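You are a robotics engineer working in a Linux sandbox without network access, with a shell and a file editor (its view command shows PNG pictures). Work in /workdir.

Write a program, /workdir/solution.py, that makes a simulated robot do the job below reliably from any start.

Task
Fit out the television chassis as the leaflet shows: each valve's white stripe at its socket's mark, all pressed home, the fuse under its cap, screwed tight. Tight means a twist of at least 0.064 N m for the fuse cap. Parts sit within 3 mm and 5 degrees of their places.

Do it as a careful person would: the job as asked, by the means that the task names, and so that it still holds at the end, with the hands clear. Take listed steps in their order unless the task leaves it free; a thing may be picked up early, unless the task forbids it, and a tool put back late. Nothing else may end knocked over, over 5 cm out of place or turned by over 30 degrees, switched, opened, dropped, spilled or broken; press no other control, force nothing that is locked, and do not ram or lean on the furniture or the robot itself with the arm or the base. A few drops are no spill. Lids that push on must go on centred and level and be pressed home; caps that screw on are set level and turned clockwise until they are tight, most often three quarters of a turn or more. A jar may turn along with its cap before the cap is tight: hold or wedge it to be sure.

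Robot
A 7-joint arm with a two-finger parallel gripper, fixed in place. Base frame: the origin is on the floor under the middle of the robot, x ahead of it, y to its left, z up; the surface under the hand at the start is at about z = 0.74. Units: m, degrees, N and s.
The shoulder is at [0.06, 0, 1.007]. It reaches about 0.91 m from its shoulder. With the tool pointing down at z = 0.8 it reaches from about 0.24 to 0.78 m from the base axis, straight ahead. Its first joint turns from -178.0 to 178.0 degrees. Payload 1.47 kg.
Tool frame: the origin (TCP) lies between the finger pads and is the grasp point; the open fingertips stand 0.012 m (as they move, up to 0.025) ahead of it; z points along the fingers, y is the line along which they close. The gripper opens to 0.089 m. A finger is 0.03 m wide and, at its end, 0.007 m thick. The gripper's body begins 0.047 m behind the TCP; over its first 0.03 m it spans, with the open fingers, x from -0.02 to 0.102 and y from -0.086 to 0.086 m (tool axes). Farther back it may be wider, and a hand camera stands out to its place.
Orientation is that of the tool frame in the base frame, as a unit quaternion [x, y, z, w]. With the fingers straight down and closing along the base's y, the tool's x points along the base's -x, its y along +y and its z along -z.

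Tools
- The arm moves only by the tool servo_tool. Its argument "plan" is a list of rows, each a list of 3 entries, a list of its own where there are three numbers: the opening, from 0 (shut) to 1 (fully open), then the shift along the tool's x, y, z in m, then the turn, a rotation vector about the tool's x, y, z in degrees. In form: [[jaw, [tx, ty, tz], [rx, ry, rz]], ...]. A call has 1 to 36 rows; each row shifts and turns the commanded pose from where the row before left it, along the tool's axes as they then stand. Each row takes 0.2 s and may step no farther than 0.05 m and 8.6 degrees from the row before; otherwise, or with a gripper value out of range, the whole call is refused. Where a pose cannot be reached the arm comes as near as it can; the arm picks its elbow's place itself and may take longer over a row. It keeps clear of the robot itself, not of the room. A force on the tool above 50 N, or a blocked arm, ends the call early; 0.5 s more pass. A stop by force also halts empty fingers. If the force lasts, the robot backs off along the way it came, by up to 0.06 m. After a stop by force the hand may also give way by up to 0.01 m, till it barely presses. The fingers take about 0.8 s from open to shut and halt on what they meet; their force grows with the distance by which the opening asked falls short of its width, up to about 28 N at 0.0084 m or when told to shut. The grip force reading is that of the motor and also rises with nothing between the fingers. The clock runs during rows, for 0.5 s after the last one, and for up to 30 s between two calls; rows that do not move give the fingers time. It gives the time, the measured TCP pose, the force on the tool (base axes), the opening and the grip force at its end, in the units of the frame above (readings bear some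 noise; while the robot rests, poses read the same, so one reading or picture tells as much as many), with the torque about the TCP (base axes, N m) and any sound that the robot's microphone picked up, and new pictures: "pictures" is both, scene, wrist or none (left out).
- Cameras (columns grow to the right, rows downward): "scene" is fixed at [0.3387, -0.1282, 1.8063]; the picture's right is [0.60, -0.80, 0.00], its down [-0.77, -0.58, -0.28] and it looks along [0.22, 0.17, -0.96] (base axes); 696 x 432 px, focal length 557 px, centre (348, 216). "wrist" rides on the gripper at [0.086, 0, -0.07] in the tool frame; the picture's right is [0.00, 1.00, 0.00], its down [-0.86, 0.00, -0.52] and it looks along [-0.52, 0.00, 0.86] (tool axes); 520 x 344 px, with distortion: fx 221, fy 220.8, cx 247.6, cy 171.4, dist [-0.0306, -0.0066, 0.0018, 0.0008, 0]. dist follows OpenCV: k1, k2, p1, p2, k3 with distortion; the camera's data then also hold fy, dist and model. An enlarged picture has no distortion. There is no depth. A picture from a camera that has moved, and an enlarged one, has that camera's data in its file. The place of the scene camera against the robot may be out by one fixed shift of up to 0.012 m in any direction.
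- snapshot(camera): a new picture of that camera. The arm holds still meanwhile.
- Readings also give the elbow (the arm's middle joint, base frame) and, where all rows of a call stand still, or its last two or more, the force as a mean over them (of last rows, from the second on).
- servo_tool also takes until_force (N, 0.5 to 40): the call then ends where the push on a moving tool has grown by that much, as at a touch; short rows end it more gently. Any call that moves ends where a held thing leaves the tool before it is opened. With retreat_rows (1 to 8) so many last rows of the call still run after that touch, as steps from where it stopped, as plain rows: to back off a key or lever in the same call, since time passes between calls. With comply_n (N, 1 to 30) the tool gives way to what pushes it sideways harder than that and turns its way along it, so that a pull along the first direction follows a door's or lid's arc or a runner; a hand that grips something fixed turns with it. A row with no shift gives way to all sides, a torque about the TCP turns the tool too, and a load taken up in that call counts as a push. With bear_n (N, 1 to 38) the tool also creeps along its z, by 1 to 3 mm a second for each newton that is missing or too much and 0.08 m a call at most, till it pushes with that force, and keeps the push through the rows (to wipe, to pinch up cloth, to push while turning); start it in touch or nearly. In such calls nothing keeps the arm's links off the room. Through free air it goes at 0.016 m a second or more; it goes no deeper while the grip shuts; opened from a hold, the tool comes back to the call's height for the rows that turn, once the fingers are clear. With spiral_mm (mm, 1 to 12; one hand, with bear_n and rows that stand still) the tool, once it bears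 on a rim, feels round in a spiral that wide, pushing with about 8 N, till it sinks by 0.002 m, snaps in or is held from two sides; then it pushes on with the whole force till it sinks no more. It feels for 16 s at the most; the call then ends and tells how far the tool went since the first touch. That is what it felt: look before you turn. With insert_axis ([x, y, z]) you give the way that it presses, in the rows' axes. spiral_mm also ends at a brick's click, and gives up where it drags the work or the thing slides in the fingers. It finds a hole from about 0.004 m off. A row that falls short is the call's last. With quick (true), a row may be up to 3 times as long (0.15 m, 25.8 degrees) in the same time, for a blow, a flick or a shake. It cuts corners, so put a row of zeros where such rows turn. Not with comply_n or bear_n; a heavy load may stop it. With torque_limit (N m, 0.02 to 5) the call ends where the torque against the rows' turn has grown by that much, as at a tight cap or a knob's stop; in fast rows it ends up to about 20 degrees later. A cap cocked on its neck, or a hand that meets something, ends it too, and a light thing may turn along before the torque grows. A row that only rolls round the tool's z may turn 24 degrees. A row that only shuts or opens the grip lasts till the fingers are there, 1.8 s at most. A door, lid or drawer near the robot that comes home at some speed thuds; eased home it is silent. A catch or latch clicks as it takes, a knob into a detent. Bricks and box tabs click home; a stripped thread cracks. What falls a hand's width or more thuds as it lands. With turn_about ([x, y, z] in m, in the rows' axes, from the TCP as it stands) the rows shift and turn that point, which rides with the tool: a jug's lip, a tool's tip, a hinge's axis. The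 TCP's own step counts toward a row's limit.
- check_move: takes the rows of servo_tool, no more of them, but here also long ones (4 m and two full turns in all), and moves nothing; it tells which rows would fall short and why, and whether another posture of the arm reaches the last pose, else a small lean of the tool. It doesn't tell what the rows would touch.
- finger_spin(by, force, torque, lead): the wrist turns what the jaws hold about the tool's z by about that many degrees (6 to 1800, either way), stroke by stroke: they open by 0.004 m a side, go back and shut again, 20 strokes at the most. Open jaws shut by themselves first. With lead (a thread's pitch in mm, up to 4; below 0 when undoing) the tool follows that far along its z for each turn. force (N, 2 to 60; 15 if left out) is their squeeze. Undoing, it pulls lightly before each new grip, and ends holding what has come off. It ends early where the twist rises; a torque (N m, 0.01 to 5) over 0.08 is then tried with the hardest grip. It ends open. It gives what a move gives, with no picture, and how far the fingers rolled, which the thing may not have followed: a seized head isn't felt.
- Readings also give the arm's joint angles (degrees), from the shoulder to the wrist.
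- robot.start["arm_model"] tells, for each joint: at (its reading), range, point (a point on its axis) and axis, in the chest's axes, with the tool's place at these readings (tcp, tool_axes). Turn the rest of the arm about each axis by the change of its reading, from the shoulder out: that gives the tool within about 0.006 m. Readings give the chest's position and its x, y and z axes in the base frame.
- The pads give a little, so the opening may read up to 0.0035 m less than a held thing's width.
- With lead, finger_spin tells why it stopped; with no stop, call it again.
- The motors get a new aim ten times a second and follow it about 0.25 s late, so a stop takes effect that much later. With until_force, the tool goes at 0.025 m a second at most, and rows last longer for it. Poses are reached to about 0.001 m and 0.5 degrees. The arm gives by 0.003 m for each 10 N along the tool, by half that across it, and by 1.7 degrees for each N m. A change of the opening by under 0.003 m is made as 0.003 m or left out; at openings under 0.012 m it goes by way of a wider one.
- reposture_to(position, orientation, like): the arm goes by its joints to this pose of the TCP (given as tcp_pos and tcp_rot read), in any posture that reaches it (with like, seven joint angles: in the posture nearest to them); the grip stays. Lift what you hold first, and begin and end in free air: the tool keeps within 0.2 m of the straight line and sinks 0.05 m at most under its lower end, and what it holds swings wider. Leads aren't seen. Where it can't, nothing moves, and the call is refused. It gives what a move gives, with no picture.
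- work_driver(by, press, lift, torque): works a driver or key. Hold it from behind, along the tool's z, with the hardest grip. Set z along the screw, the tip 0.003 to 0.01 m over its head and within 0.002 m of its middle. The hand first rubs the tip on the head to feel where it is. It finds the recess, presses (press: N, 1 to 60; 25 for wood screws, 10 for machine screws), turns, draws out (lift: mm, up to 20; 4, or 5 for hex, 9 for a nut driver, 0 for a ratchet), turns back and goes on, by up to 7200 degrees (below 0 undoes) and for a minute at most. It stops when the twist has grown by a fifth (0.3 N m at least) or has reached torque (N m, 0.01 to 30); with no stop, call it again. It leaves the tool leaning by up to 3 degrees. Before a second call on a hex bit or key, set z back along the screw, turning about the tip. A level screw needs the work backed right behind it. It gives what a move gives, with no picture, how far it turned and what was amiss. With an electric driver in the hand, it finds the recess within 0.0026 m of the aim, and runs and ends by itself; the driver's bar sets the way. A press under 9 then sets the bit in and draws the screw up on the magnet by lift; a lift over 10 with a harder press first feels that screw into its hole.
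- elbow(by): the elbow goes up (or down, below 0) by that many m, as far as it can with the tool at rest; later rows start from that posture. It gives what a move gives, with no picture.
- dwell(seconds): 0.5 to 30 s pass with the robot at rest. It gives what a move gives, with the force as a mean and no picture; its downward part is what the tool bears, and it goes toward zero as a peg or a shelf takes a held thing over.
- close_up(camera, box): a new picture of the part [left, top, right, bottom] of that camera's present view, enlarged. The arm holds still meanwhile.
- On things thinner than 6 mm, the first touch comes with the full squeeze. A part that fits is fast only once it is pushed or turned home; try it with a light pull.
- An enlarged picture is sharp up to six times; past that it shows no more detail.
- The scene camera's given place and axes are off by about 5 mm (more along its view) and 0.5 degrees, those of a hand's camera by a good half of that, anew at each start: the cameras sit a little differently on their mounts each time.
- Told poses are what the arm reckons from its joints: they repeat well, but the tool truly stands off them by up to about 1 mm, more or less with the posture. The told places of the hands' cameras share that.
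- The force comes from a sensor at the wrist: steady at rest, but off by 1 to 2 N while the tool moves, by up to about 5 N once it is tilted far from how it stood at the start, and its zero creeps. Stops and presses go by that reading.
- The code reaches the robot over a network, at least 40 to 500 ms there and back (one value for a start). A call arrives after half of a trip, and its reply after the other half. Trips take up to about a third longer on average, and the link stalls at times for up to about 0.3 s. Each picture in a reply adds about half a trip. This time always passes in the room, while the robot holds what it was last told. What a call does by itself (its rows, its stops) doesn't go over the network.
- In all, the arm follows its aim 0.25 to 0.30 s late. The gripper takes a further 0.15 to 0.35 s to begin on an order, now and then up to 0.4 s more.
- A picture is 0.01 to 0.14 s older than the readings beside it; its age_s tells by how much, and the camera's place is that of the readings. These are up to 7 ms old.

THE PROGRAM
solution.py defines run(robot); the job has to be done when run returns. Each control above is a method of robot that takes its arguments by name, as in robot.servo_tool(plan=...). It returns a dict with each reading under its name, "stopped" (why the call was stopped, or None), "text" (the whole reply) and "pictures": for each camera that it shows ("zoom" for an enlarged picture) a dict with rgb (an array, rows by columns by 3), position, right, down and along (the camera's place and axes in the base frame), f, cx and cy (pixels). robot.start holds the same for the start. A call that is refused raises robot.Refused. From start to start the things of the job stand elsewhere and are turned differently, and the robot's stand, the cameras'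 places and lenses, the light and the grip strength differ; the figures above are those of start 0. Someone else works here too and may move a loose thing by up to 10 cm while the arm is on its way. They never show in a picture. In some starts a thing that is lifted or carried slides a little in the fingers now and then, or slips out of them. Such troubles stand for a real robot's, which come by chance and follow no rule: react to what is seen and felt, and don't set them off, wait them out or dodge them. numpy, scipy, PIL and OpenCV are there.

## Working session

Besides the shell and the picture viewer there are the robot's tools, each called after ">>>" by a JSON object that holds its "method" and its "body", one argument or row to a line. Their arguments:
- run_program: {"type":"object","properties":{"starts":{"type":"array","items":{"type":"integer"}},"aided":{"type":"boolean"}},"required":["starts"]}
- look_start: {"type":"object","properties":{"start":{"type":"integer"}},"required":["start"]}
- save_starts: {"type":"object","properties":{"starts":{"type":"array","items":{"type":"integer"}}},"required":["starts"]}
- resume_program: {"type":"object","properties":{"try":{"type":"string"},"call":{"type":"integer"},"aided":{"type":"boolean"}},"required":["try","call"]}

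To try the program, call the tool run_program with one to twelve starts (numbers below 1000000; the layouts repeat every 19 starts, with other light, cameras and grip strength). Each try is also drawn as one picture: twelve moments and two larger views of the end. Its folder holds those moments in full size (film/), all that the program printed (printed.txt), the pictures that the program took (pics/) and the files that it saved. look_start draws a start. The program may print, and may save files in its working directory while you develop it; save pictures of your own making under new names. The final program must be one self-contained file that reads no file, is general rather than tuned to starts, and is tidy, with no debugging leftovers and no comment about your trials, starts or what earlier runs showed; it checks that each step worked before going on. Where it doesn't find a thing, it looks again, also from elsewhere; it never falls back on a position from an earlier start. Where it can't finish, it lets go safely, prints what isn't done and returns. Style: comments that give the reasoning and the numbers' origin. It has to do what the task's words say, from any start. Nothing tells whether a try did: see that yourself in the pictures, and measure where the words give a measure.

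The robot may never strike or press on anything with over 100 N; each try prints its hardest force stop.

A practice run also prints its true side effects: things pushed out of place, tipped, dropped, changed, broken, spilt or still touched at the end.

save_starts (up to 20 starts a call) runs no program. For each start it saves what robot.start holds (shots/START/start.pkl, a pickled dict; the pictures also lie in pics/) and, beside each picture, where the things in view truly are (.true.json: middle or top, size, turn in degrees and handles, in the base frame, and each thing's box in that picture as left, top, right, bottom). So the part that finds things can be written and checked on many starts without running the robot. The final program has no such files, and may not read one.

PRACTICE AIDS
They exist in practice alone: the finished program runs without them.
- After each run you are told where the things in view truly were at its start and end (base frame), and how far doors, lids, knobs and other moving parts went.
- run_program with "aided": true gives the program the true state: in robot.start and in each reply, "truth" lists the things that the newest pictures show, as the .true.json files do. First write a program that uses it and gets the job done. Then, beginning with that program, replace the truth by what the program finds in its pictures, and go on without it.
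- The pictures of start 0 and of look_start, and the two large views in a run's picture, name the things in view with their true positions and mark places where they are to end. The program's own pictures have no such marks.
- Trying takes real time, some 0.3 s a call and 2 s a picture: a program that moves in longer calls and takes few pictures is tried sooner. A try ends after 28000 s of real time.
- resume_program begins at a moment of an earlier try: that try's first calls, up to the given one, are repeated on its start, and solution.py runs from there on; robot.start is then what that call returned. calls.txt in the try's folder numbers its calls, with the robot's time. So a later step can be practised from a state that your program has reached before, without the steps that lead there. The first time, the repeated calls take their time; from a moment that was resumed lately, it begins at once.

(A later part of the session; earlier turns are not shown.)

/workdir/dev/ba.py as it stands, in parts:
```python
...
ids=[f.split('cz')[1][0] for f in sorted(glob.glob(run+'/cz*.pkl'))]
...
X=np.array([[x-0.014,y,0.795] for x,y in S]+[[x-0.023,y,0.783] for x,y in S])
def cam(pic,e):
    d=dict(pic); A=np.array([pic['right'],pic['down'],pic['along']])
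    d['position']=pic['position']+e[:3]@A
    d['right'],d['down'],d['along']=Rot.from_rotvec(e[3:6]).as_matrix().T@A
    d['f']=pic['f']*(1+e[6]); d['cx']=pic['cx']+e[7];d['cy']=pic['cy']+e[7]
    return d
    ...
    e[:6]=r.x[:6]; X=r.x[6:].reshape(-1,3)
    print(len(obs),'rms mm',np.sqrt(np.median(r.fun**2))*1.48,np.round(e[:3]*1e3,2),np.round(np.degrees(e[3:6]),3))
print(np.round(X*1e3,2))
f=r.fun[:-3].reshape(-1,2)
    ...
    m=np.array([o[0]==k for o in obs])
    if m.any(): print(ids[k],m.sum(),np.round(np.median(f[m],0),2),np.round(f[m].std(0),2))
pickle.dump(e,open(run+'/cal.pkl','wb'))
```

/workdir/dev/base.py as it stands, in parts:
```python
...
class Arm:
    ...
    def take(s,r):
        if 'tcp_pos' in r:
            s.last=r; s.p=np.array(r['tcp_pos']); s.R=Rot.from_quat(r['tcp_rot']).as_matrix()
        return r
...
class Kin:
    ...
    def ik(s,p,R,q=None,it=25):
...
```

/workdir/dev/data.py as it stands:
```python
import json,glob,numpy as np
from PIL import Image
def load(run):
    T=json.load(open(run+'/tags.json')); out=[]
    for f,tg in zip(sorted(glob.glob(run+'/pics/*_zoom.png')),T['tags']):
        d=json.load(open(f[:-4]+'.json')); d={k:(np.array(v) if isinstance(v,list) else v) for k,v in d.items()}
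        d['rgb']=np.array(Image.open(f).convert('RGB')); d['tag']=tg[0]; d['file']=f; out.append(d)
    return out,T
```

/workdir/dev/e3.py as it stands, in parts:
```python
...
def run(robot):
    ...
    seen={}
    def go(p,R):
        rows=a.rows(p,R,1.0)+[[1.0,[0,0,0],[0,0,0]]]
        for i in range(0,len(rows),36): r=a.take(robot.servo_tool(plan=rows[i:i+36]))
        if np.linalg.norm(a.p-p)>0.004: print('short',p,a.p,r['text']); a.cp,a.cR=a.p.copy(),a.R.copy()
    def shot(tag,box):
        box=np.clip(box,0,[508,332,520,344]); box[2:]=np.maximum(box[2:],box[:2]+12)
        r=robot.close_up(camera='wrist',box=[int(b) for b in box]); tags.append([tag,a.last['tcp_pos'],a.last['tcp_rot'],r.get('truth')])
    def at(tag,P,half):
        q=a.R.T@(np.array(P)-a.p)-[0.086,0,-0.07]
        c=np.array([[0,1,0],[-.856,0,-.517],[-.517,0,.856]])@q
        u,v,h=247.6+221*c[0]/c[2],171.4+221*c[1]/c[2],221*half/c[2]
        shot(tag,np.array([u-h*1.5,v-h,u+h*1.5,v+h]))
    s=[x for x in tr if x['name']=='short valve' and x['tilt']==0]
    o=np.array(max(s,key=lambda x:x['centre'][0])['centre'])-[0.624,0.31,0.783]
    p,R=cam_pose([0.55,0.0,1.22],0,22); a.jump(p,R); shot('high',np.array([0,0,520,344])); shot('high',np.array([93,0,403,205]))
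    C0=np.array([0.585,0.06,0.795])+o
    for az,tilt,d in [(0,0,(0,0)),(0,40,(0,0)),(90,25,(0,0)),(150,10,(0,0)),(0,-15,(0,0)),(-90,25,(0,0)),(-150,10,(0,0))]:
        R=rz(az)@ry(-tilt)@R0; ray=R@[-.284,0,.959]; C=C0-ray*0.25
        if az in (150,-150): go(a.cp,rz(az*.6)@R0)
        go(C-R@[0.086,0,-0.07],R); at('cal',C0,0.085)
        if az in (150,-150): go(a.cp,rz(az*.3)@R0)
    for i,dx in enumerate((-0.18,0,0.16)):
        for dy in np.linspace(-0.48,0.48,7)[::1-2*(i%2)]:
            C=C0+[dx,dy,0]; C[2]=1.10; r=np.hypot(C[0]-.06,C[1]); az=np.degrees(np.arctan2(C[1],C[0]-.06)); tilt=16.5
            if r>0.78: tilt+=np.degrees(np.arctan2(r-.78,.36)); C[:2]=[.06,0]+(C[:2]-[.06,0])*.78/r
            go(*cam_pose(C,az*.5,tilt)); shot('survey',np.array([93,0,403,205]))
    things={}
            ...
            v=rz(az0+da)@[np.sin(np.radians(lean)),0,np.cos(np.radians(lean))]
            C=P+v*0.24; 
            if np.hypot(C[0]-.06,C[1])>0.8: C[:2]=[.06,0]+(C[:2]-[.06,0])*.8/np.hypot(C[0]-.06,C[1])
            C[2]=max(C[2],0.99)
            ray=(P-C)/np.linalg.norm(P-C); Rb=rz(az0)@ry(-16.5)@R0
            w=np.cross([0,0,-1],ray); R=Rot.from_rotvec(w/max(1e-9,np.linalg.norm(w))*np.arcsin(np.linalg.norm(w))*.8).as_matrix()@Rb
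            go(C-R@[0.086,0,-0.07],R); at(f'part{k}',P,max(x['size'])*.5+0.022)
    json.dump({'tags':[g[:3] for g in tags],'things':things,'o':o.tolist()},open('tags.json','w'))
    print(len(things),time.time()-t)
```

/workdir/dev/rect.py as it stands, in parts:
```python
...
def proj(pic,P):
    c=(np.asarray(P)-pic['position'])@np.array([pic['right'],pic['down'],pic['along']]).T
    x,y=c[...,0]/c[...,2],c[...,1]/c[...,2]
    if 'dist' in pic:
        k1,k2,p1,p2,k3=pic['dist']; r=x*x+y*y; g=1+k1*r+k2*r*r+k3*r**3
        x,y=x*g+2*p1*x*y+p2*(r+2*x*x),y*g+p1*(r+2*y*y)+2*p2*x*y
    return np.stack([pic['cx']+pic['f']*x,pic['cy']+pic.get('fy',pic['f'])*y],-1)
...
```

View /workdir/dev/m.png

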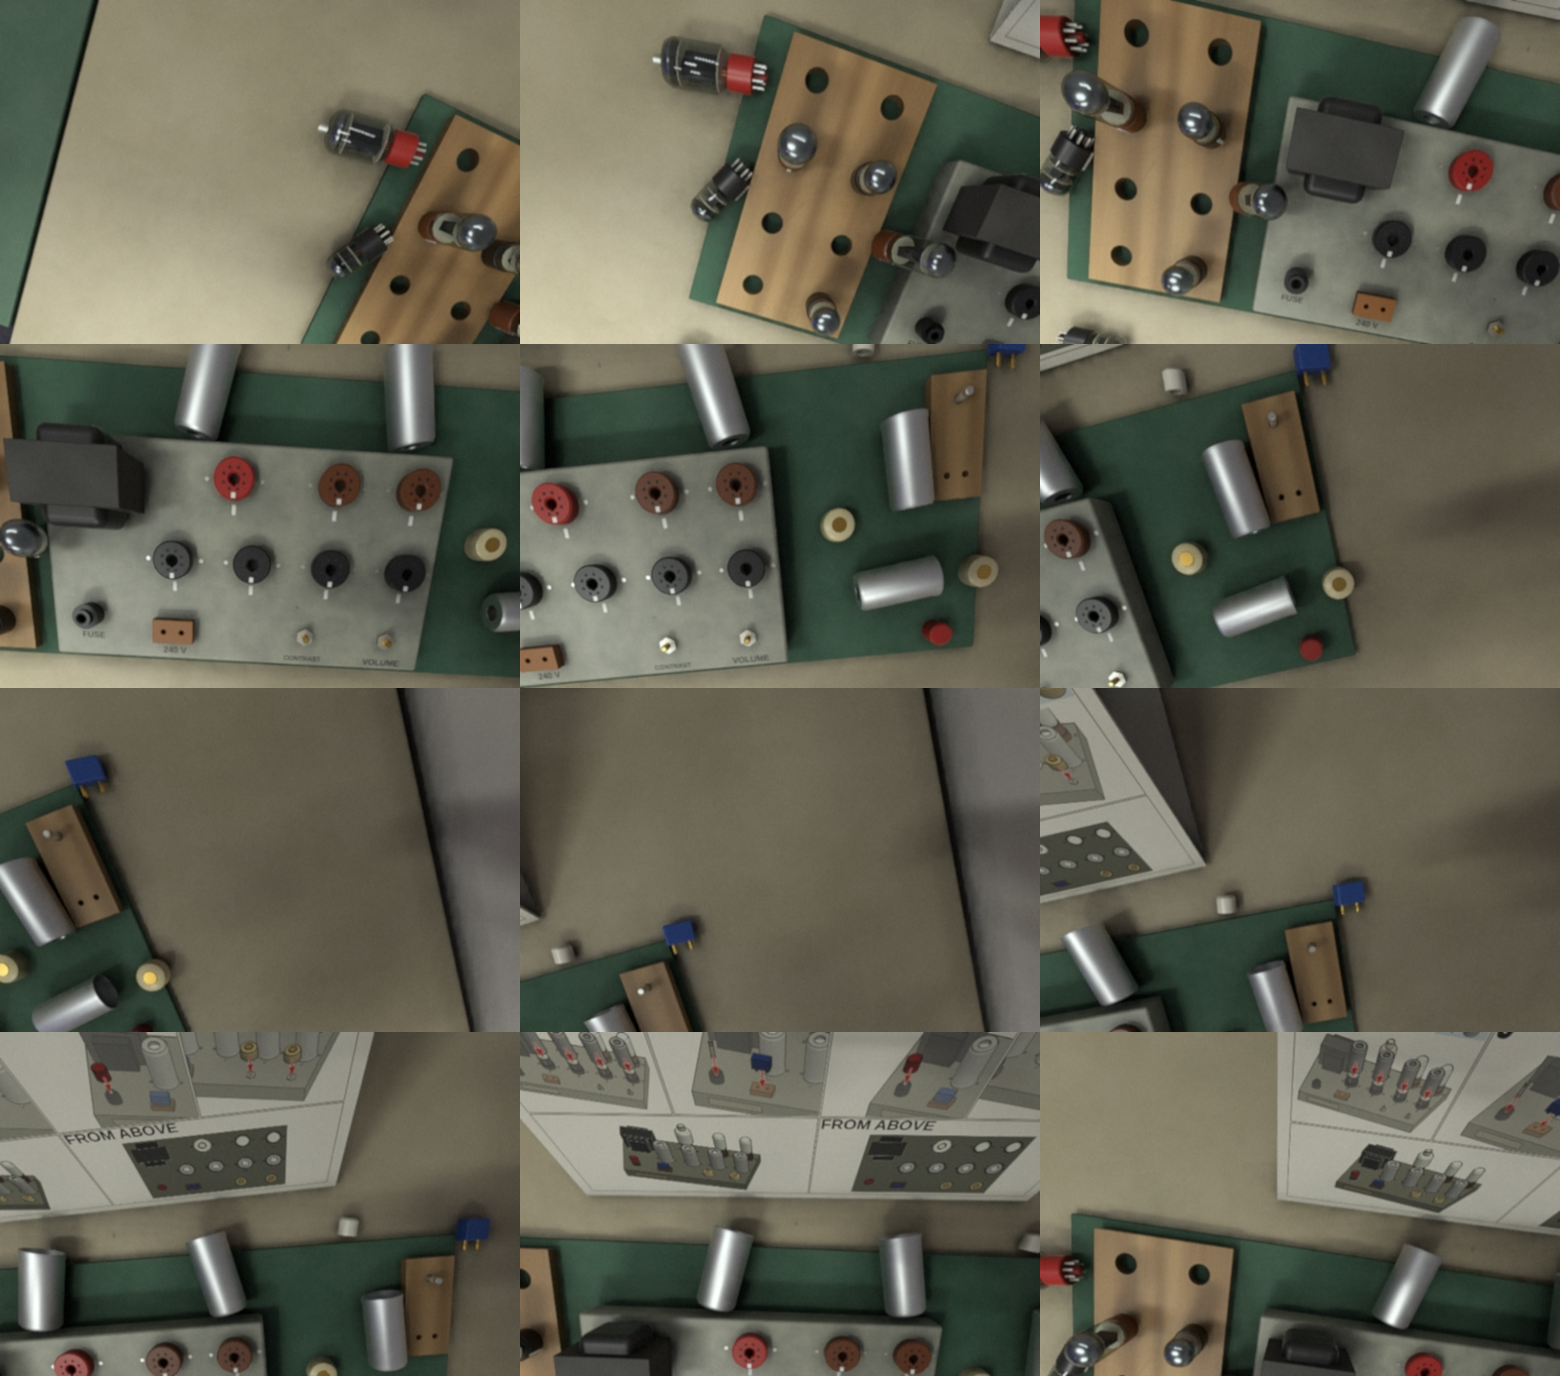

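```bash
cd /workdir; python3 - <<'EOF'
s=open('dev/e3.py').read()
i=s.index("    def go(p,R):");j=s.index("    def shot(")
s=s[:i]+'''    def go(p,R):
        q,e=a.k.ik(np.array(p,float),R); t0=a.last['clock']
        try:
            r=a.take(robot.reposture_to(position=list(map(float,p)),orientation=Rot.from_matrix(R).as_quat().tolist(),like=np.degrees(q[0]).tolist()))
            a.cp,a.cR=np.array(p,float),R
            d=np.abs(np.array(r['joint angles'])-np.degrees(q[0])).max()
            if d>12 or np.linalg.norm(a.p-p)>0.002: log.append(('dev',np.round(np.degrees(q[0])).tolist(),r['joint angles'],np.round((a.p-p)*1e3,1).tolist()))
        except robot.Refused as x: log.append(('refused',str(x),e))
    log=[]
'''+s[j:]
s=s.replace("if az in (150,-150): go","if 0: go").replace("print(len(things),time.time()-t)","json.dump([str(l) for l in log],open('log.json','w'),indent=0); print(len(things),len(log),time.time()-t)")
open('dev/e3.py','w').write(s)
EOF
cat dev/base.py dev/e3.py > solution.py
```

```text
(no output)
```

>>> {"method": "run_program", "body": {
  "starts": [2,7,8,9,12,14],
  "aided": true
}}

```text
start 2: the program ran to its end; ended at 260 s after 155 calls; force stops 0; side effects: none; picture: runs/008_start2/film.png
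truly, at the start (base frame, m): cartridge fuse middle [0.687, -0.36, 0.764], turned -90.0 degrees; short valve middle [0.496, 0.21, 0.783], turned -90.0 degrees; short valve middle [0.574, 0.332, 0.762], turned 83.0 degrees; short valve middle [0.624, 0.21, 0.783], turned -30.0 degrees; short valve middle [0.473, 0.407, 0.754], turned -52.0 degrees; tall valve middle [0.56, 0.21, 0.794], turned -140.0 degrees; tall valve middle [0.626, 0.328, 0.792], turned 87.0 degrees; fat valve middle [0.757, 0.229, 0.758], turned -9.0 degrees; screening can middle [0.482, -0.231, 0.767], turned 162.0 degrees; screening can middle [0.604, -0.316, 0.767], turned 69.0 degrees; screening can middle [0.632, -0.237, 0.784], turned -90.0 degrees; screening can middle [0.705, -0.17, 0.767], turned 140.0 degrees; valve top cap middle [0.709, -0.307, 0.756], turned 2.0 degrees; round knob middle [0.683, -0.405, 0.753], turned 4.0 degrees; round knob middle [0.462, -0.35, 0.757], turned -81.0 degrees; voltage selector middle [0.566, -0.382, 0.755], turned 165.0 degrees
truly, at the end (base frame, m): cartridge fuse middle [0.687, -0.36, 0.764], turned -90.0 degrees; short valve middle [0.496, 0.21, 0.783], turned -90.0 degrees; short valve middle [0.574, 0.332, 0.762], turned 83.0 degrees; short valve middle [0.624, 0.21, 0.783], turned -30.0 degrees; short valve middle [0.473, 0.407, 0.754], turned -52.0 degrees; tall valve middle [0.56, 0.21, 0.794], turned -140.0 degrees; tall valve middle [0.626, 0.328, 0.792], turned 87.0 degrees; fat valve middle [0.757, 0.229, 0.758], turned -9.0 degrees; screening can middle [0.482, -0.231, 0.767], turned 162.0 degrees; screening can middle [0.604, -0.316, 0.767], turned 69.0 degrees; screening can middle [0.632, -0.237, 0.784], turned -90.0 degrees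; screening can middle [0.705, -0.17, 0.767], turned 140.0 degrees; valve top cap middle [0.709, -0.307, 0.756], turned 2.0 degrees; round knob middle [0.683, -0.405, 0.753], turned 4.0 degrees; round knob middle [0.462, -0.35, 0.757], turned -81.0 degrees; voltage selector middle [0.566, -0.382, 0.755], turned 165.0 degrees
jump [ -0. -25.   0. 123.  -0.  60.   0.] [7.07111888e-16] [0.1, -25.1, -0.1, 123.2, 0.0, 59.9, -0.1] [-0.58  0.2  -0.38] 4.0
16 1 119.93067336082458

start 7: the program ran to its end; ended at 186 s after 161 calls; force stops 0; side effects: none; picture: runs/008_start7/film.png
truly, at the start (base frame, m): short valve middle [0.383, 0.303, 0.754], turned -13.0 degrees; short valve middle [0.596, 0.5, 0.754], turned -100.0 degrees; short valve middle [0.624, 0.31, 0.783], turned -30.0 degrees; short valve middle [0.471, 0.431, 0.762], turned -119.0 degrees; tall valve middle [0.56, 0.31, 0.794], turned -140.0 degrees; tall valve middle [0.624, 0.38, 0.794], turned -90.0 degrees; fat valve middle [0.678, 0.434, 0.766], turned 86.0 degrees; screening can middle [0.696, -0.183, 0.767], turned -138.0 degrees; screening can middle [0.545, -0.166, 0.767], turned 112.0 degrees; screening can middle [0.701, 0.042, 0.767], turned 96.0 degrees; screening can middle [0.706, -0.094, 0.767], turned -134.0 degrees; valve top cap middle [0.746, -0.232, 0.749], turned 99.0 degrees; round knob middle [0.492, -0.137, 0.757], turned -90.0 degrees; round knob middle [0.479, -0.232, 0.757], turned -176.0 degrees; voltage selector middle [0.581, -0.257, 0.755], turned -75.0 degrees; fuse cap middle [0.489, -0.31, 0.751], turned 1.0 degrees
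truly, at the end (base frame, m): cartridge fuse middle [0.687, -0.26, 0.764], turned -90.0 degrees; short valve middle [0.383, 0.303, 0.754], turned -13.0 degrees; short valve middle [0.596, 0.5, 0.754], turned -100.0 degrees; short valve middle [0.624, 0.31, 0.783], turned -30.0 degrees; short valve middle [0.471, 0.431, 0.762], turned -119.0 degrees; tall valve middle [0.56, 0.31, 0.794], turned -140.0 degrees; tall valve middle [0.624, 0.38, 0.794], turned -90.0 degrees; fat valve middle [0.678, 0.434, 0.766], turned 86.0 degrees; screening can middle [0.696, -0.183, 0.767], turned -138.0 degrees; screening can middle [0.545, -0.166, 0.767], turned 112.0 degrees; screening can middle [0.701, 0.042, 0.767], turned 96.0 degrees; screening can middle [0.706, -0.094, 0.767], turned -134.0 degrees; valve top cap middle [0.746, -0.232, 0.749], turned 99.0 degrees; round knob middle [0.492, -0.137, 0.757], turned -90.0 degrees; round knob middle [0.479, -0.232, 0.757], turned -176.0 degrees; voltage selector middle [0.581, -0.257, 0.755], turned -75.0 degrees
jump [ -0. -25.   0. 123.  -0.  60.  -0.] [3.6939229e-16] [1.0, -25.0, -0.8, 123.0, -0.5, 60.1, 0.4] [-0.48  0.    0.22] 3.3
17 1 100.39936780929565

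start 8: the program ran to its end; ended at 196 s after 161 calls; force stops 0; side effects: none; picture: runs/008_start8/film.png
truly, at the start (base frame, m): short valve middle [0.412, 0.151, 0.754], turned 106.0 degrees; short valve middle [0.549, 0.364, 0.754], turned 84.0 degrees; short valve middle [0.624, 0.21, 0.783], turned -30.0 degrees; short valve middle [0.502, 0.359, 0.758], turned 28.0 degrees; tall valve middle [0.56, 0.21, 0.794], turned -140.0 degrees; tall valve middle [0.65, 0.349, 0.76], turned 169.0 degrees; fat valve middle [0.718, 0.371, 0.758], turned 109.0 degrees; screening can middle [0.562, -0.237, 0.784], turned -90.0 degrees; screening can middle [0.629, -0.309, 0.767], turned 53.0 degrees; screening can middle [0.632, -0.237, 0.784], turned -90.0 degrees; screening can middle [0.697, -0.237, 0.784], turned -90.0 degrees; valve top cap middle [0.692, -0.297, 0.756], turned -90.0 degrees; round knob middle [0.492, -0.237, 0.757], turned -90.0 degrees; round knob middle [0.594, -0.4, 0.754], turned 25.0 degrees; voltage selector middle [0.687, -0.41, 0.747], turned 164.0 degrees; fuse cap middle [0.476, -0.356, 0.759], turned -26.0 degrees
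truly, at the end (base frame, m): cartridge fuse middle [0.687, -0.36, 0.764], turned -90.0 degrees; short valve middle [0.412, 0.151, 0.754], turned 106.0 degrees; short valve middle [0.549, 0.364, 0.754], turned 84.0 degrees; short valve middle [0.624, 0.21, 0.783], turned -30.0 degrees; short valve middle [0.502, 0.359, 0.758], turned 28.0 degrees; tall valve middle [0.56, 0.21, 0.794], turned -140.0 degrees; tall valve middle [0.65, 0.349, 0.76], turned 169.0 degrees; fat valve middle [0.718, 0.371, 0.758], turned 109.0 degrees; screening can middle [0.562, -0.237, 0.784], turned -90.0 degrees; screening can middle [0.629, -0.309, 0.767], turned 53.0 degrees; screening can middle [0.632, -0.237, 0.784], turned -90.0 degrees; screening can middle [0.697, -0.237, 0.784], turned -90.0 degrees; valve top cap middle [0.692, -0.297, 0.756], turned -90.0 degrees; round knob middle [0.492, -0.237, 0.757], turned -90.0 degrees; round knob middle [0.594, -0.4, 0.754], turned 25.0 degrees; voltage selector middle [0.687, -0.41, 0.747], turned 164.0 degrees
jump [ -0. -25.   0. 123.  -0.  60.   0.] [5.18017951e-16] [-0.1, -24.9, 0.2, 122.9, -0.2, 60.2, 0.3] [-0.18  0.2   0.02] 3.4
17 4 103.7233304977417

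start 9: the program ran to its end; ended at 195 s after 161 calls; force stops 0; side effects: none; picture: runs/008_start9/film.png
truly, at the start (base frame, m): short valve middle [0.471, 0.37, 0.754], turned -178.0 degrees; short valve middle [0.61, 0.43, 0.783], turned -90.0 degrees; short valve middle [0.674, 0.36, 0.783], turned -30.0 degrees; short valve middle [0.391, 0.474, 0.754], turned -170.0 degrees; tall valve middle [0.61, 0.36, 0.794], turned -140.0 degrees; tall valve middle [0.68, 0.482, 0.763], turned -93.0 degrees; fat valve middle [0.767, 0.483, 0.766], turned -145.0 degrees; screening can middle [0.612, -0.087, 0.784], turned -90.0 degrees; screening can middle [0.658, -0.154, 0.767], turned 60.0 degrees; screening can middle [0.682, -0.087, 0.784], turned -90.0 degrees; screening can middle [0.762, -0.002, 0.767], turned 14.0 degrees; valve top cap middle [0.761, -0.135, 0.756], turned -14.0 degrees; round knob middle [0.542, -0.087, 0.757], turned -90.0 degrees; round knob middle [0.526, -0.14, 0.757], turned 152.0 degrees; voltage selector middle [0.631, -0.212, 0.755], turned 19.0 degrees; fuse cap middle [0.546, -0.253, 0.751], turned -2.0 degrees
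truly, at the end (base frame, m): cartridge fuse middle [0.737, -0.21, 0.764], turned -90.0 degrees; short valve middle [0.471, 0.37, 0.754], turned -178.0 degrees; short valve middle [0.61, 0.43, 0.783], turned -90.0 degrees; short valve middle [0.674, 0.36, 0.783], turned -30.0 degrees; short valve middle [0.391, 0.474, 0.754], turned -170.0 degrees; tall valve middle [0.61, 0.36, 0.794], turned -140.0 degrees; tall valve middle [0.68, 0.482, 0.763], turned -93.0 degrees; fat valve middle [0.767, 0.483, 0.766], turned -145.0 degrees; screening can middle [0.612, -0.087, 0.784], turned -90.0 degrees; screening can middle [0.658, -0.154, 0.767], turned 60.0 degrees; screening can middle [0.682, -0.087, 0.784], turned -90.0 degrees; screening can middle [0.762, -0.002, 0.767], turned 14.0 degrees; valve top cap middle [0.761, -0.135, 0.756], turned -14.0 degrees; round knob middle [0.542, -0.087, 0.757], turned -90.0 degrees; round knob middle [0.526, -0.14, 0.757], turned 152.0 degrees; voltage selector middle [0.631, -0.212, 0.755], turned 19.0 degrees
jump [ -0. -25.   0. 123.   0.  60.  -0.] [2.72391868e-16] [0.7, -24.9, -0.6, 122.9, -0.4, 60.2, 0.4] [-0.18 -0.3   0.12] 3.6
17 2 101.0120255947113

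start 12: the program ran to its end; ended at 186 s after 161 calls; force stops 0; side effects: none; picture: runs/008_start12/film.png
truly, at the start (base frame, m): short valve middle [0.496, 0.31, 0.783], turned -90.0 degrees; short valve middle [0.584, 0.48, 0.754], turned 70.0 degrees; short valve middle [0.624, 0.31, 0.783], turned -30.0 degrees; short valve middle [0.491, 0.479, 0.754], turned -84.0 degrees; tall valve middle [0.56, 0.31, 0.794], turned -140.0 degrees; tall valve middle [0.624, 0.38, 0.794], turned -90.0 degrees; fat valve middle [0.658, 0.524, 0.759], turned -92.0 degrees; screening can middle [0.561, -0.273, 0.767], turned 97.0 degrees; screening can middle [0.846, -0.295, 0.76], turned 171.0 degrees; screening can middle [0.632, -0.137, 0.784], turned -90.0 degrees; screening can middle [0.697, -0.137, 0.784], turned -90.0 degrees; valve top cap middle [0.723, -0.211, 0.756], turned -5.0 degrees; round knob middle [0.619, -0.205, 0.757], turned -162.0 degrees; round knob middle [0.529, -0.212, 0.757], turned -74.0 degrees; voltage selector middle [0.461, -0.149, 0.755], turned -62.0 degrees; fuse cap middle [0.492, -0.258, 0.759], turned 90.0 degrees
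truly, at the end (base frame, m): cartridge fuse middle [0.687, -0.26, 0.764], turned -90.0 degrees; short valve middle [0.496, 0.31, 0.783], turned -90.0 degrees; short valve middle [0.584, 0.48, 0.754], turned 70.0 degrees; short valve middle [0.624, 0.31, 0.783], turned -30.0 degrees; short valve middle [0.491, 0.479, 0.754], turned -84.0 degrees; tall valve middle [0.56, 0.31, 0.794], turned -140.0 degrees; tall valve middle [0.624, 0.38, 0.794], turned -90.0 degrees; fat valve middle [0.658, 0.524, 0.759], turned -92.0 degrees; screening can middle [0.561, -0.273, 0.767], turned 97.0 degrees; screening can middle [0.846, -0.295, 0.76], turned 171.0 degrees; screening can middle [0.632, -0.137, 0.784], turned -90.0 degrees; screening can middle [0.697, -0.137, 0.784], turned -90.0 degrees; valve top cap middle [0.723, -0.211, 0.756], turned -5.0 degrees; round knob middle [0.619, -0.205, 0.757], turned -162.0 degrees; round knob middle [0.529, -0.212, 0.757], turned -74.0 degrees; voltage selector middle [0.461, -0.149, 0.755], turned -62.0 degrees
jump [ -0. -25.   0. 123.  -0.  60.   0.] [4.69073668e-16] [-0.1, -24.9, 0.1, 123.1, -0.1, 59.9, -0.2] [ 0.12 -0.1  -0.58] 3.4
17 1 97.39089727401733

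start 14: the program ran to its end; ended at 210 s after 155 calls; force stops 0; side effects: none; picture: runs/008_start14/film.png
truly, at the start (base frame, m): cartridge fuse middle [0.737, -0.31, 0.764], turned -90.0 degrees; short valve middle [0.546, 0.26, 0.783], turned -90.0 degrees; short valve middle [0.598, 0.41, 0.754], turned -91.0 degrees; short valve middle [0.674, 0.26, 0.783], turned -30.0 degrees; short valve middle [0.56, 0.382, 0.762], turned 85.0 degrees; tall valve middle [0.61, 0.26, 0.794], turned -140.0 degrees; tall valve middle [0.674, 0.33, 0.794], turned -90.0 degrees; fat valve middle [0.852, 0.378, 0.759], turned -166.0 degrees; screening can middle [0.612, -0.187, 0.784], turned -90.0 degrees; screening can middle [0.588, -0.315, 0.767], turned 33.0 degrees; screening can middle [0.682, -0.187, 0.784], turned -90.0 degrees; screening can middle [0.751, -0.112, 0.767], turned -134.0 degrees; valve top cap middle [0.744, -0.223, 0.756], turned 2.0 degrees; round knob middle [0.542, -0.187, 0.757], turned -90.0 degrees; round knob middle [0.717, -0.359, 0.749], turned -58.0 degrees; voltage selector middle [0.621, -0.247, 0.755], turned -154.0 degrees
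truly, at the end (base frame, m): cartridge fuse middle [0.737, -0.31, 0.764], turned -90.0 degrees; short valve middle [0.546, 0.26, 0.783], turned -90.0 degrees; short valve middle [0.598, 0.41, 0.754], turned -91.0 degrees; short valve middle [0.674, 0.26, 0.783], turned -30.0 degrees; short valve middle [0.56, 0.382, 0.762], turned 85.0 degrees; tall valve middle [0.61, 0.26, 0.794], turned -140.0 degrees; tall valve middle [0.674, 0.33, 0.794], turned -90.0 degrees; fat valve middle [0.852, 0.378, 0.759], turned -166.0 degrees; screening can middle [0.612, -0.187, 0.784], turned -90.0 degrees; screening can middle [0.588, -0.315, 0.767], turned 33.0 degrees; screening can middle [0.682, -0.187, 0.784], turned -90.0 degrees; screening can middle [0.751, -0.112, 0.767], turned -134.0 degrees; valve top cap middle [0.744, -0.223, 0.756], turned 2.0 degrees; round knob middle [0.542, -0.187, 0.757], turned -90.0 degrees; round knob middle [0.717, -0.359, 0.749], turned -58.0 degrees; voltage selector middle [0.621, -0.247, 0.755], turned -154.0 degrees
jump [ -0. -25.   0. 123.   0.  60.  -0.] [3.57617532e-16] [0.3, -25.1, -0.1, 123.2, -0.2, 59.9, 0.3] [-0.18  0.2   0.12] 3.6
16 1 107.87211108207703
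```

```bash
cd /workdir; ls runs; cat runs/008*/log.json | cut -c1-220 | head -20
```

```text
002_start1
003_start1
004_start1
005_start1
006_start1
007_start0
007_start3
008_start12
008_start14
008_start2
008_start7
008_start8
008_start9
[
"('dev', [-32.0, -2.0, 0.0, 141.0, 62.0, 25.0, -64.0], [-17.4, -2.2, -14.6, 141.2, 61.4, 24.6, -63.0], [-0.3, -0.3, 0.2])"
][
"('dev', [-35.0, 1.0, 0.0, 138.0, 62.0, 25.0, -62.0], [-21.7, 0.8, -13.5, 137.9, 61.2, 25.0, -62.0], [-0.2, -0.7, 0.3])"
][
"('dev', [-18.0, 22.0, 0.0, 86.0, 3.0, 55.0, -11.0], [-18.5, 22.4, 0.5, 85.9, 3.1, 55.4, -11.3], [-0.4, -2.5, 0.1])"
][
"('dev', [34.0, -2.0, 0.0, 141.0, 63.0, 25.0, -64.0], [50.1, -2.2, -15.5, 141.3, 62.5, 24.5, -63.7], [-0.1, -0.1, 0.2])"
][
"('dev', [29.0, 35.0, 0.0, 83.0, -0.0, 45.0, 0.0], [28.9, 35.1, 0.5, 83.4, -0.4, 44.9, 0.4], [1.2, -1.9, 0.1])",
"('dev', [25.0, 0.0, 0.0, 139.0, 62.0, 25.0, -62.0], [37.3, 0.2, -12.1, 138.6, 61.7, 24.9, -62.7], [0.1, -0.4, -0.0])",
"('dev', [9.0, -1.0, 0.0, 140.0, 67.0, 26.0, -68.0], [22.2, -0.5, -13.8, 139.5, 66.9, 26.0, -67.4], [0.5, -0.5, -0.1])",
"('refused', 'it found no way there; nothing moved', array([8.2026792e-16]))"
][
"('dev', [-32.0, 0.0, 0.0, 139.0, 62.0, 25.0, -63.0], [-16.0, 0.0, -15.8, 138.7, 61.4, 24.9, -62.4], [-0.5, -0.1, 0.2])",
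"('dev', [-28.0, -1.0, 0.0, 136.0, 0.0, 29.0, -0.0], [-15.0, -1.4, -12.4, 136.3, -1.0, 28.6, 0.8], [0.4, -0.1, -0.2])"
]
```

```bash
cd /workdir
python3 - <<'EOF'
s=open('dev/ba.py').read()
i=s.index("pics=[");j=s.index("def cam(")
s=s[:i]+'''from data import load
P,T=load(run); pics=[p for p in P if p['tag']=='cal']; ids=list(range(len(pics)))
S=[(0.564,0.135),(0.564,0.067),(0.564,-0.001),(0.564,-0.067),(0.632,0.085),(0.632,-0.001),(0.632,-0.067)]
X=np.array([[x-0.013,y,0.7995] for x,y in S]+[[x-0.024,y,0.788] for x,y in S])+T['o']
X0=X.copy()
'''+s[j:]
s=s.replace("    print(len(obs)","    if it==3: print(run,len(obs)").replace("print(np.round(X*1e3,2))","print(np.round((X-X0).mean(0)*1e3,2),np.round((X-X0)[:7].mean(0)*1e3,2),np.round((X-X0).std(0)*1e3,2))")
s=s.replace("if m.any(): print(ids[k],m.sum(),np.round(np.median(f[m],0),2),np.round(f[m].std(0),2))","if m.any(): print(np.round(np.median(f[m],0),2),end='')\nprint()")
open('dev/ba2.py','w').write(s)
EOF
for r in runs/007_* runs/008_*; do python3 dev/ba2.py $r; done
```

```text
runs/007_start0 1 rms mm 3.089200989742105e-08 [ 0.  0. -0.] [ 0.824 -0.608 -1.378]
[-82.51 -31.73 -18.14] [-178.07  -52.88   -7.44] [322.55  97.88  53.18]
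[0. 0.]
runs/007_start3 0 rms mm 5.4178318171428853e-08 [-0.  0.  0.] [-2.158 -0.285  4.218]
[ 9.4  17.52  3.98] [ 6.75 12.48 14.15] [22.24 46.42 39.15]

runs/008_start12 1 rms mm 1.1332998157987952e-08 [-0.  0.  0.] [-2.603  1.54   2.593]
[  6.5    9.44 -16.38] [  0.29   8.82 -12.06] [25.94 39.09 33.76]
[-0.  0.]
runs/008_start14 0 rms mm 4.60955161131857e-08 [-0.  0.  0.] [-42.01   13.73   11.751]
[ 9.27 23.64 -2.81] [10.83 26.28 -7.77] [36.07 57.73 12.82]

runs/008_start2 13 rms mm 0.07486906822332405 [-3.9  -0.92  7.28] [0.216 0.414 0.268]
[ 10.17  11.55 -13.89] [ 11.84   2.81 -29.73] [34.3  54.65 45.53]
[-0.05 -0.07][0.01 0.01][0.01 0.01][-0.13  0.15][-0.05  0.07][-0.01 -0.05][ 0.27 -0.03]
runs/008_start7 1 rms mm 7.769019798634455e-09 [ 0. -0. -0.] [ 2.274 -5.034  6.753]
[-4.58 16.73 -2.96] [-23.64  -0.05 -14.9 ] [64.93 67.1  67.78]
[ 0. -0.]
runs/008_start8 0 rms mm 1.7125729571350696e-09 [-0.  0.  0.] [ -0.62    1.34  -10.483]
[ 9.96  6.79 -1.96] [ 6.57 -0.21 -1.6 ] [22.47 40.12 13.92]

runs/008_start9 34 rms mm 0.1709661240188695 [ 8.0000e-02 -5.1900e+01  1.9049e+02] [-2.3   -0.795  5.772]
[ 163.31   27.24 -277.47] [ 115.6   -16.26 -530.16] [ 919.04 1233.67  948.72]
[0.21 0.07][-0.05 -0.31][-0.12  0.13][ 0.02 -0.45][-0.03 -0.11][0.05 0.1 ][-0.04  0.2 ]
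```

```bash
cd /workdir; cat > dev/ba2.py <<'EOF'
import sys; sys.path.insert(0,'dev')
from rect import *
from data import load
from scipy.optimize import least_squares
from scipy.spatial.transform import Rotation as Rot
def cam(pic,e):
    d=dict(pic); A=np.array([pic['right'],pic['down'],pic['along']])
    d['position']=pic['position']+e[:3]@A
    d['right'],d['down'],d['along']=Rot.from_rotvec(e[3:6]).as_matrix().T@A
    d['cx']=pic['cx']-.5; d['cy']=pic['cy']-.5
    return d
def patch(pic,P,h,s):
    g=np.arange(-h,h+1e-9,1/s)
    m=proj(pic,P+np.stack(np.broadcast_arrays(g[:,None],g[None,:],0),-1)).astype(np.float32)
    return cv2.remap(np.log(pic['rgb'].min(2).astype(np.float32)+10),m[...,0],m[...,1],cv2.INTER_LINEAR,borderValue=np.nan),g
def marks(pic,X):
    tot=0
    for P in X:
        im,g=patch(pic,P,0.022,2000); ok=np.isfinite(im); im=np.nan_to_num(im,nan=5.6)
        th=cv2.morphologyEx(cv2.GaussianBlur(im,(0,0),2),cv2.MORPH_TOPHAT,np.ones((13,13)))*ok
        tot=tot+np.minimum(th,1)
    i,j=np.unravel_index(tot.argmax(),tot.shape); sh=np.array([g[i],g[j],0]); out=[]
    for k,P in enumerate(X):
        c=P+sh
        for it in range(2):
            im,g=patch(pic,c,0.0036,10000)
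            if not np.isfinite(im).all(): break
            im=np.exp(im); lo,hi=np.percentile(im,[30,95]); w=np.clip((im-lo)/(hi-lo+1e-6)*2.5-.75,0,1)
            if hi<1.3*lo: break
            c=c+np.array([w.sum(1)@g,w.sum(0)@g,0])/w.sum()
        else: out.append((k,proj(pic,c)))
    return out
if __name__=='__main__':
  for run in sys.argv[1:]:
    P,T=load(run); pics=[p for p in P if p['tag']=='cal']
    S=[(0.564,0.135),(0.564,0.067),(0.564,-0.001),(0.564,-0.067),(0.632,0.085),(0.632,-0.001),(0.632,-0.067)]
    X=np.array([[x-0.013,y,0.7995] for x,y in S])+T['o']; X0=X.copy(); e=np.zeros(6)
    for it in range(2):
        obs=[(k,j,uv) for k,p in enumerate(pics) for j,uv in marks(cam(p,e),X)]
        def res(v):
            cs=[cam(p,v[:6]) for p in pics]; XX=v[6:].reshape(-1,3)
            return np.concatenate([(proj(cs[k],XX[j])-uv)/cs[k]['f']*((XX[j]-cs[k]['position'])@cs[k]['along'])*1e3 for k,j,uv in obs]+[v[:3]*10])
        r=least_squares(res,np.r_[e,X.ravel()],loss='soft_l1',f_scale=.3,x_scale=1e-3)
        e=r.x[:6]; X=r.x[6:].reshape(-1,3)
    D=(X-X0)*1e3
    print(run,len(obs),'rms %.2f'%(np.sqrt(np.median(r.fun**2))*1.48),np.round(e[:3]*1e3,2),np.round(np.degrees(e[3:6]),2),'off',np.round(D.mean(0),2),np.round(D.std(0),2))
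    f=r.fun[:-3].reshape(-1,2); K=np.array([o[0] for o in obs])
    print('   ',*[np.round(np.median(f[K==k],0),2) for k in set(K)])
    pickle.dump((e,D.mean(0)/1e3+T['o']),open(run+'/cal.pkl','wb'))
EOF
python3 dev/ba2.py runs/007_* runs/008_*
```

```text
runs/007_start0 38 rms 0.21 [ -1.51 -16.9   59.91] [-0.3  -0.01  0.15] off [ 40.05 -49.92  50.64] [ 90.06 138.29 128.74]
    [-0.1   0.04] [0.03 0.06] [-0.25 -0.33] [0.08 0.14] [ 0.12 -0.05] [ 0.11 -0.22] [-0.1   0.23]
runs/007_start3 1 rms 0.00 [ 0.  0. -0.] [-39.25  21.06  71.88] off [-24.42  33.59  11.92] [90.61 65.68 38.03]
    [ 0. -0.]
runs/008_start12 38 rms 0.36 [  0.97 -32.18 107.73] [-1.85  0.51 -0.27] off [-50.85  38.85  93.81] [140.8   74.45 235.46]
    [ 0.36 -0.05] [-0.17 -0.39] [-0.18  0.19] [-0.19  0.24] [-0.32 -0.07] [0.02 0.24] [ 0.96 -0.18]
runs/008_start14 38 rms 0.23 [ -1.15 -33.12 120.46] [-1.12 -0.02 -0.17] off [36.29 41.97 75.86] [ 74.87  79.92 190.93]
    [0.01 0.02] [-0.14 -0.16] [-0.19  0.23] [-0.05 -0.16] [ 0.13 -0.05] [0.02 0.01] [0.22 0.39]
runs/008_start2 38 rms 0.18 [ -1.56 -20.57  68.66] [-0.81  0.12 -0.19] off [69.16 -9.24 57.47] [161.28  43.37 146.98]
    [ 0.08 -0.15] [-0.06 -0.1 ] [-0.28 -0.11] [-0.21  0.2 ] [ 0.07 -0.01] [0.09 0.1 ] [0.26 0.07]
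runs/008_start7 38 rms 0.36 [ -0.66 -33.23 134.8 ] [ 0.46 -0.4   0.57] off [ 83.32 -14.42  72.94] [189.3   75.18 185.99]
    [ 0.24 -0.16] [-0.33  0.21] [-0.38 -0.32] [0.09 0.33] [-0.09  0.02] [ 0.27 -0.53] [0.01 0.25]
runs/008_start8 38 rms 0.23 [-2.2  -5.88 21.8 ] [-0.52  0.17 -1.25] off [16.86  1.6  47.23] [ 35.69   6.52 121.45]
    [-0.22 -0.02] [0.26 0.03] [-0.13 -0.14] [-0.05  0.14] [-0.17 -0.11] [ 0.35 -0.1 ] [0.01 0.19]
runs/008_start9 7 rms 0.00 [ 0. -0.  0.] [-45.51 -18.03  -7.44] off [ -3.07  84.31 165.51] [80.43 63.77 72.7 ]
    [ 0. -0.] [ 0. -0.]
```

```bash
cd /workdir; python3 - <<'EOF'
import sys; sys.path.insert(0,'dev')
from data import *
from rect import *
P,T=load('runs/008_start7')
S=[(0.564,0.135),(0.564,0.067),(0.564,-0.001),(0.564,-0.067),(0.632,0.085),(0.632,-0.001),(0.632,-0.067)]
X=np.array([[x-0.013,y,0.7995] for x,y in S])+T['o']; print(T['o'])
s=[]
for p in [p for p in P if p['tag']=='cal'][:6]:
    im=p['rgb'].copy()
    for u in proj(p,X): cv2.circle(im,tuple(int(a) for a in u),3,(0,255,0),1)
    s.append(cv2.resize(im,(520,344)))
cv2.imwrite('dev/m.png',np.vstack([np.hstack(s[i:i+3]) for i in range(0,6,3)])[...,::-1])
EOF
```

```text
[0.0, 0.0, 0.0]
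```

View /workdir/dev/m.png

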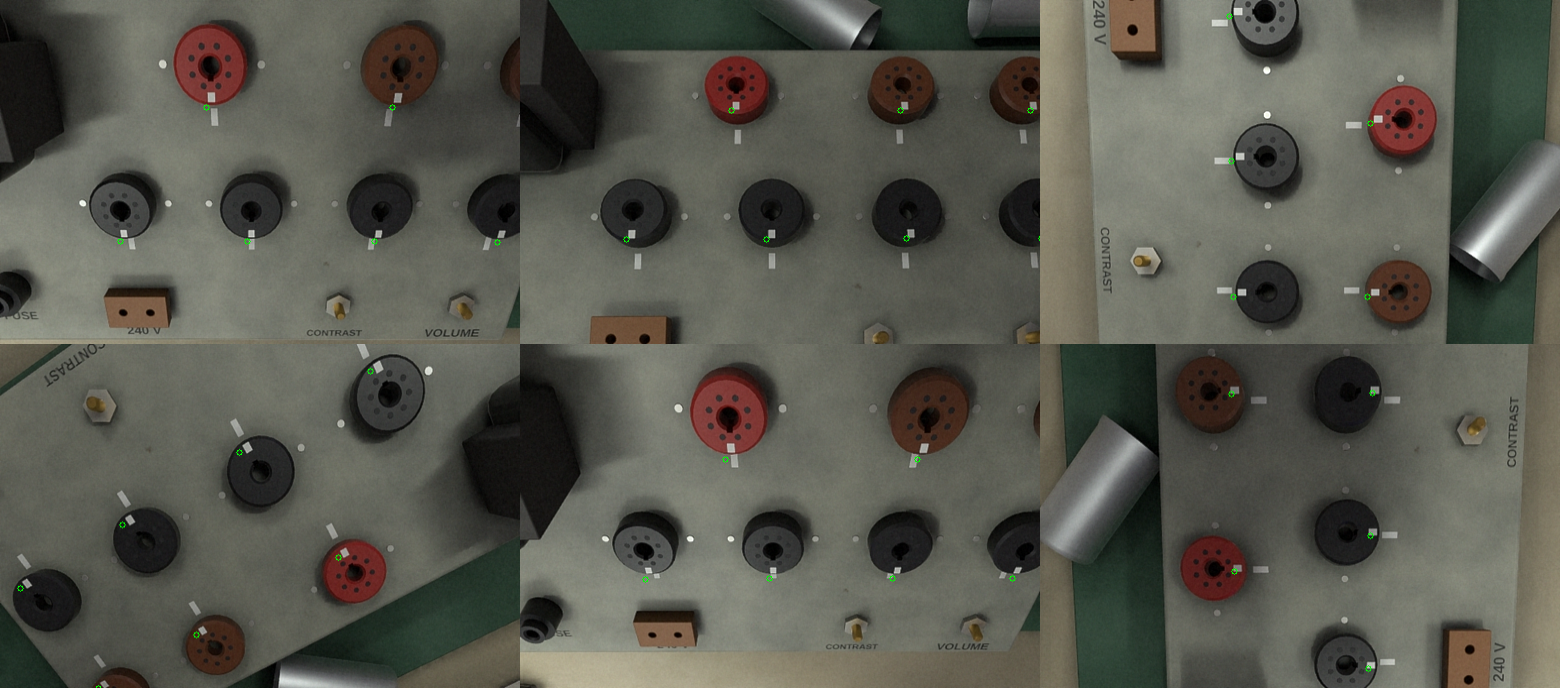

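```bash
cd /workdir; python3 - <<'EOF'
s=open('dev/ba2.py').read()
s=s.replace("XX=v[6:].reshape(-1,3)","XX=place(v[6:])").replace("np.r_[e,X.ravel()]","np.r_[e,0,0,0,0]").replace("X=r.x[6:].reshape(-1,3)","X=place(r.x[6:])")
s=s.replace("    for it in range(2):\n        obs","    place=lambda v:(X0-X0.mean(0))@Rot.from_euler('z',v[3]).as_matrix().T+X0.mean(0)+v[:3]\n    for it in range(2):\n        obs")
open('dev/ba2.py','w').write(s)
EOF
python3 dev/ba2.py runs/007_* runs/008_*
```

```text
runs/007_start0 38 rms 0.18 [-2.09 -0.34 -1.6 ] [-0.11 -0.08  0.46] off [ 0.69  0.16 -1.91] [0.48 0.23 0.  ]
    [0.03 0.14] [-0.08  0.01] [-0.33 -0.14] [0.19 0.11] [ 0.03 -0.16] [ 0.02 -0.19] [-0.04  0.06]
runs/007_start3 39 rms 0.17 [ 2.42  2.91 -0.26] [ 0.23  0.13 -0.52] off [ 0.5   0.64 -1.61] [0.33 0.16 0.  ]
    [-0.32  0.11] [ 0.08 -0.06] [-0.09 -0.06] [-0.18  0.01] [ 0.21 -0.19] [ 0.18 -0.04] [0.11 0.33]
runs/008_start12 40 rms 0.40 [ 1.45 -2.1  -1.15] [-0.75  0.76 -0.82] off [ 2.4   0.03 -2.3 ] [1.24 0.59 0.  ]
    [0.1  0.03] [ 0.07 -0.58] [-0.28  0.54] [-0.17 -0.02] [-0.27 -0.34] [-0.03  0.38] [0.74 0.06]
runs/008_start14 38 rms 0.16 [-1.13  0.9   4.56] [ 0.09 -0.25  0.12] off [ 1.29  0.17 -1.98] [0.07 0.03 0.  ]
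    [ 0.01 -0.01] [0.03 0.01] [-0.23 -0.17] [-0.08  0.1 ] [ 0.01 -0.11] [ 0.11 -0.14] [0.09 0.23]
runs/008_start2 39 rms 0.15 [-2.6   0.88 -5.07] [-0.08  0.14  0.02] off [ 0.12 -0.27 -1.98] [0.21 0.1  0.  ]
    [-0.   -0.07] [-0.08 -0.01] [-0.08 -0.09] [-0.12  0.17] [ 0.03 -0.1 ] [-0.03  0.04] [ 0.34 -0.05]
runs/008_start7 38 rms 0.31 [-3.28  2.73  1.56] [0.14 0.13 0.07] off [ 0.87  0.31 -1.89] [0.13 0.06 0.  ]
    [ 0.03 -0.08] [0.01 0.01] [-0.5  -0.21] [-0.12  0.29] [-0.02 -0.15] [ 0.29 -0.19] [0.16 0.33]
runs/008_start8 38 rms 0.18 [-2.32  2.46 -2.7 ] [-0.1   0.02 -0.77] off [ 1.26  0.02 -2.31] [0.54 0.26 0.  ]
    [-0.24 -0.01] [0.24 0.01] [-0.08 -0.11] [-0.09  0.1 ] [-0.2  -0.18] [ 0.3  -0.11] [0.   0.18]
runs/008_start9 40 rms 0.13 [ 1.82  0.87 -5.46] [0.09 0.03 0.28] off [ 0.6  -0.38 -1.72] [0.21 0.1  0.  ]
    [-0.   -0.02] [-0.03 -0.08] [-0.14  0.06] [-0.1  -0.02] [ 0.12 -0.02] [0.16 0.01] [0.02 0.19]
```

```bash
cd /workdir; cat > dev/meas.py <<'EOF'
import sys; sys.path.insert(0,'dev')
from ba2 import *
def get(run,tags=None):
    P,T=load(run); e,o=pickle.load(open(run+'/cal.pkl','rb'))
    return [cam(p,e) for p in P if tags is None or any(p['tag']==t or (t=='part' and p['tag'].startswith(t)) for t in tags)],T,o
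def warp(p,c,h,s):
    g=np.arange(h,-h,-1/s); m=proj(p,np.array(c)+np.stack(np.broadcast_arrays(g[:,None],g[None,:],0),-1)).astype(np.float32)
    return cv2.remap(p['rgb'].astype(np.float32),m[...,0],m[...,1],cv2.INTER_LINEAR,borderValue=(np.nan,)*3)
def sweep(P,c,h,zs):
    V=[p for p in P if np.isfinite(warp(p,c,h*1.3,1000)).all() and (np.array(c)-p['position'])@p['along']<0.42]
    sc=[]
    for z in zs:
        G=[]
        for p in V:
            w=np.log(warp(p,[c[0],c[1],z],h,3000).mean(2)+10); w=cv2.GaussianBlur(w,(0,0),1.5); g=np.hypot(*np.gradient(w)); g=np.nan_to_num(g); G.append(g/(g+0.03))
        sc.append((np.mean(G,0)**2).mean())
    return zs[int(np.argmax(sc))],len(V),V
EOF
python3 - <<'EOF'
import sys; sys.path.insert(0,'dev')
from meas import *
P,T,o=get('runs/008_start7'); print(o)
items=dict(tr1=([0.637,0.236,.84],.008),tr2=([0.592,0.176,.84],.008),sel=([0.50,0.135,.796],.014),fuseh=([0.505,0.215,.806],.006),sp=([0.498,0.015,.80],.004),rack=([0.688,0.31,.766],.013),block=([0.634,-0.26,.758],.013),mat=([0.465,-0.285,.748],.01),fuse=([0.687,-0.26,.778],.004),ch=([0.475,-0.088,.786],.008),leaf=([0.80,0.0,.80],.02),leaf2=([0.83,0.0,.85],.02))
ims=[]
for k,(c,h) in items.items():
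    z,n,V=sweep(P,c,h,np.arange(c[2]-.025,c[2]+.025,.0005)); print(k,round(z,4),n)
    W=np.nanmedian([warp(p,[c[0],c[1],z],.03,6000) for p in V],0) if V else np.zeros((360,360,3))
    W=(255*(np.nan_to_num(W)/255)**.7).astype(np.uint8)[:360,:360].copy()
    for g in range(0,360,60): cv2.line(W,(g,0),(g,359),(0,200,200)); cv2.line(W,(0,g),(359,g),(0,200,200))
    cv2.putText(W,f'{k} {c[0]} {c[1]} {z:.4f}',(2,14),0,.5,(255,255,0)); ims.append(W)
cv2.imwrite('dev/m.png',np.vstack([np.hstack(ims[i:i+4]) for i in range(0,12,4)])[...,::-1])
EOF
```

```text
[ 0.0008667   0.0003113  -0.00189414]
tr1 0.834 6
tr2 0.8415 4
sel 0.771 6
fuseh 0.785 7
sp 0.7905 10
rack 0.762 5
block 0.762 6
mat 0.748 6
fuse 0.7635 13
ch 0.784 7
leaf 0.825 2
leaf2 0.825 2
```

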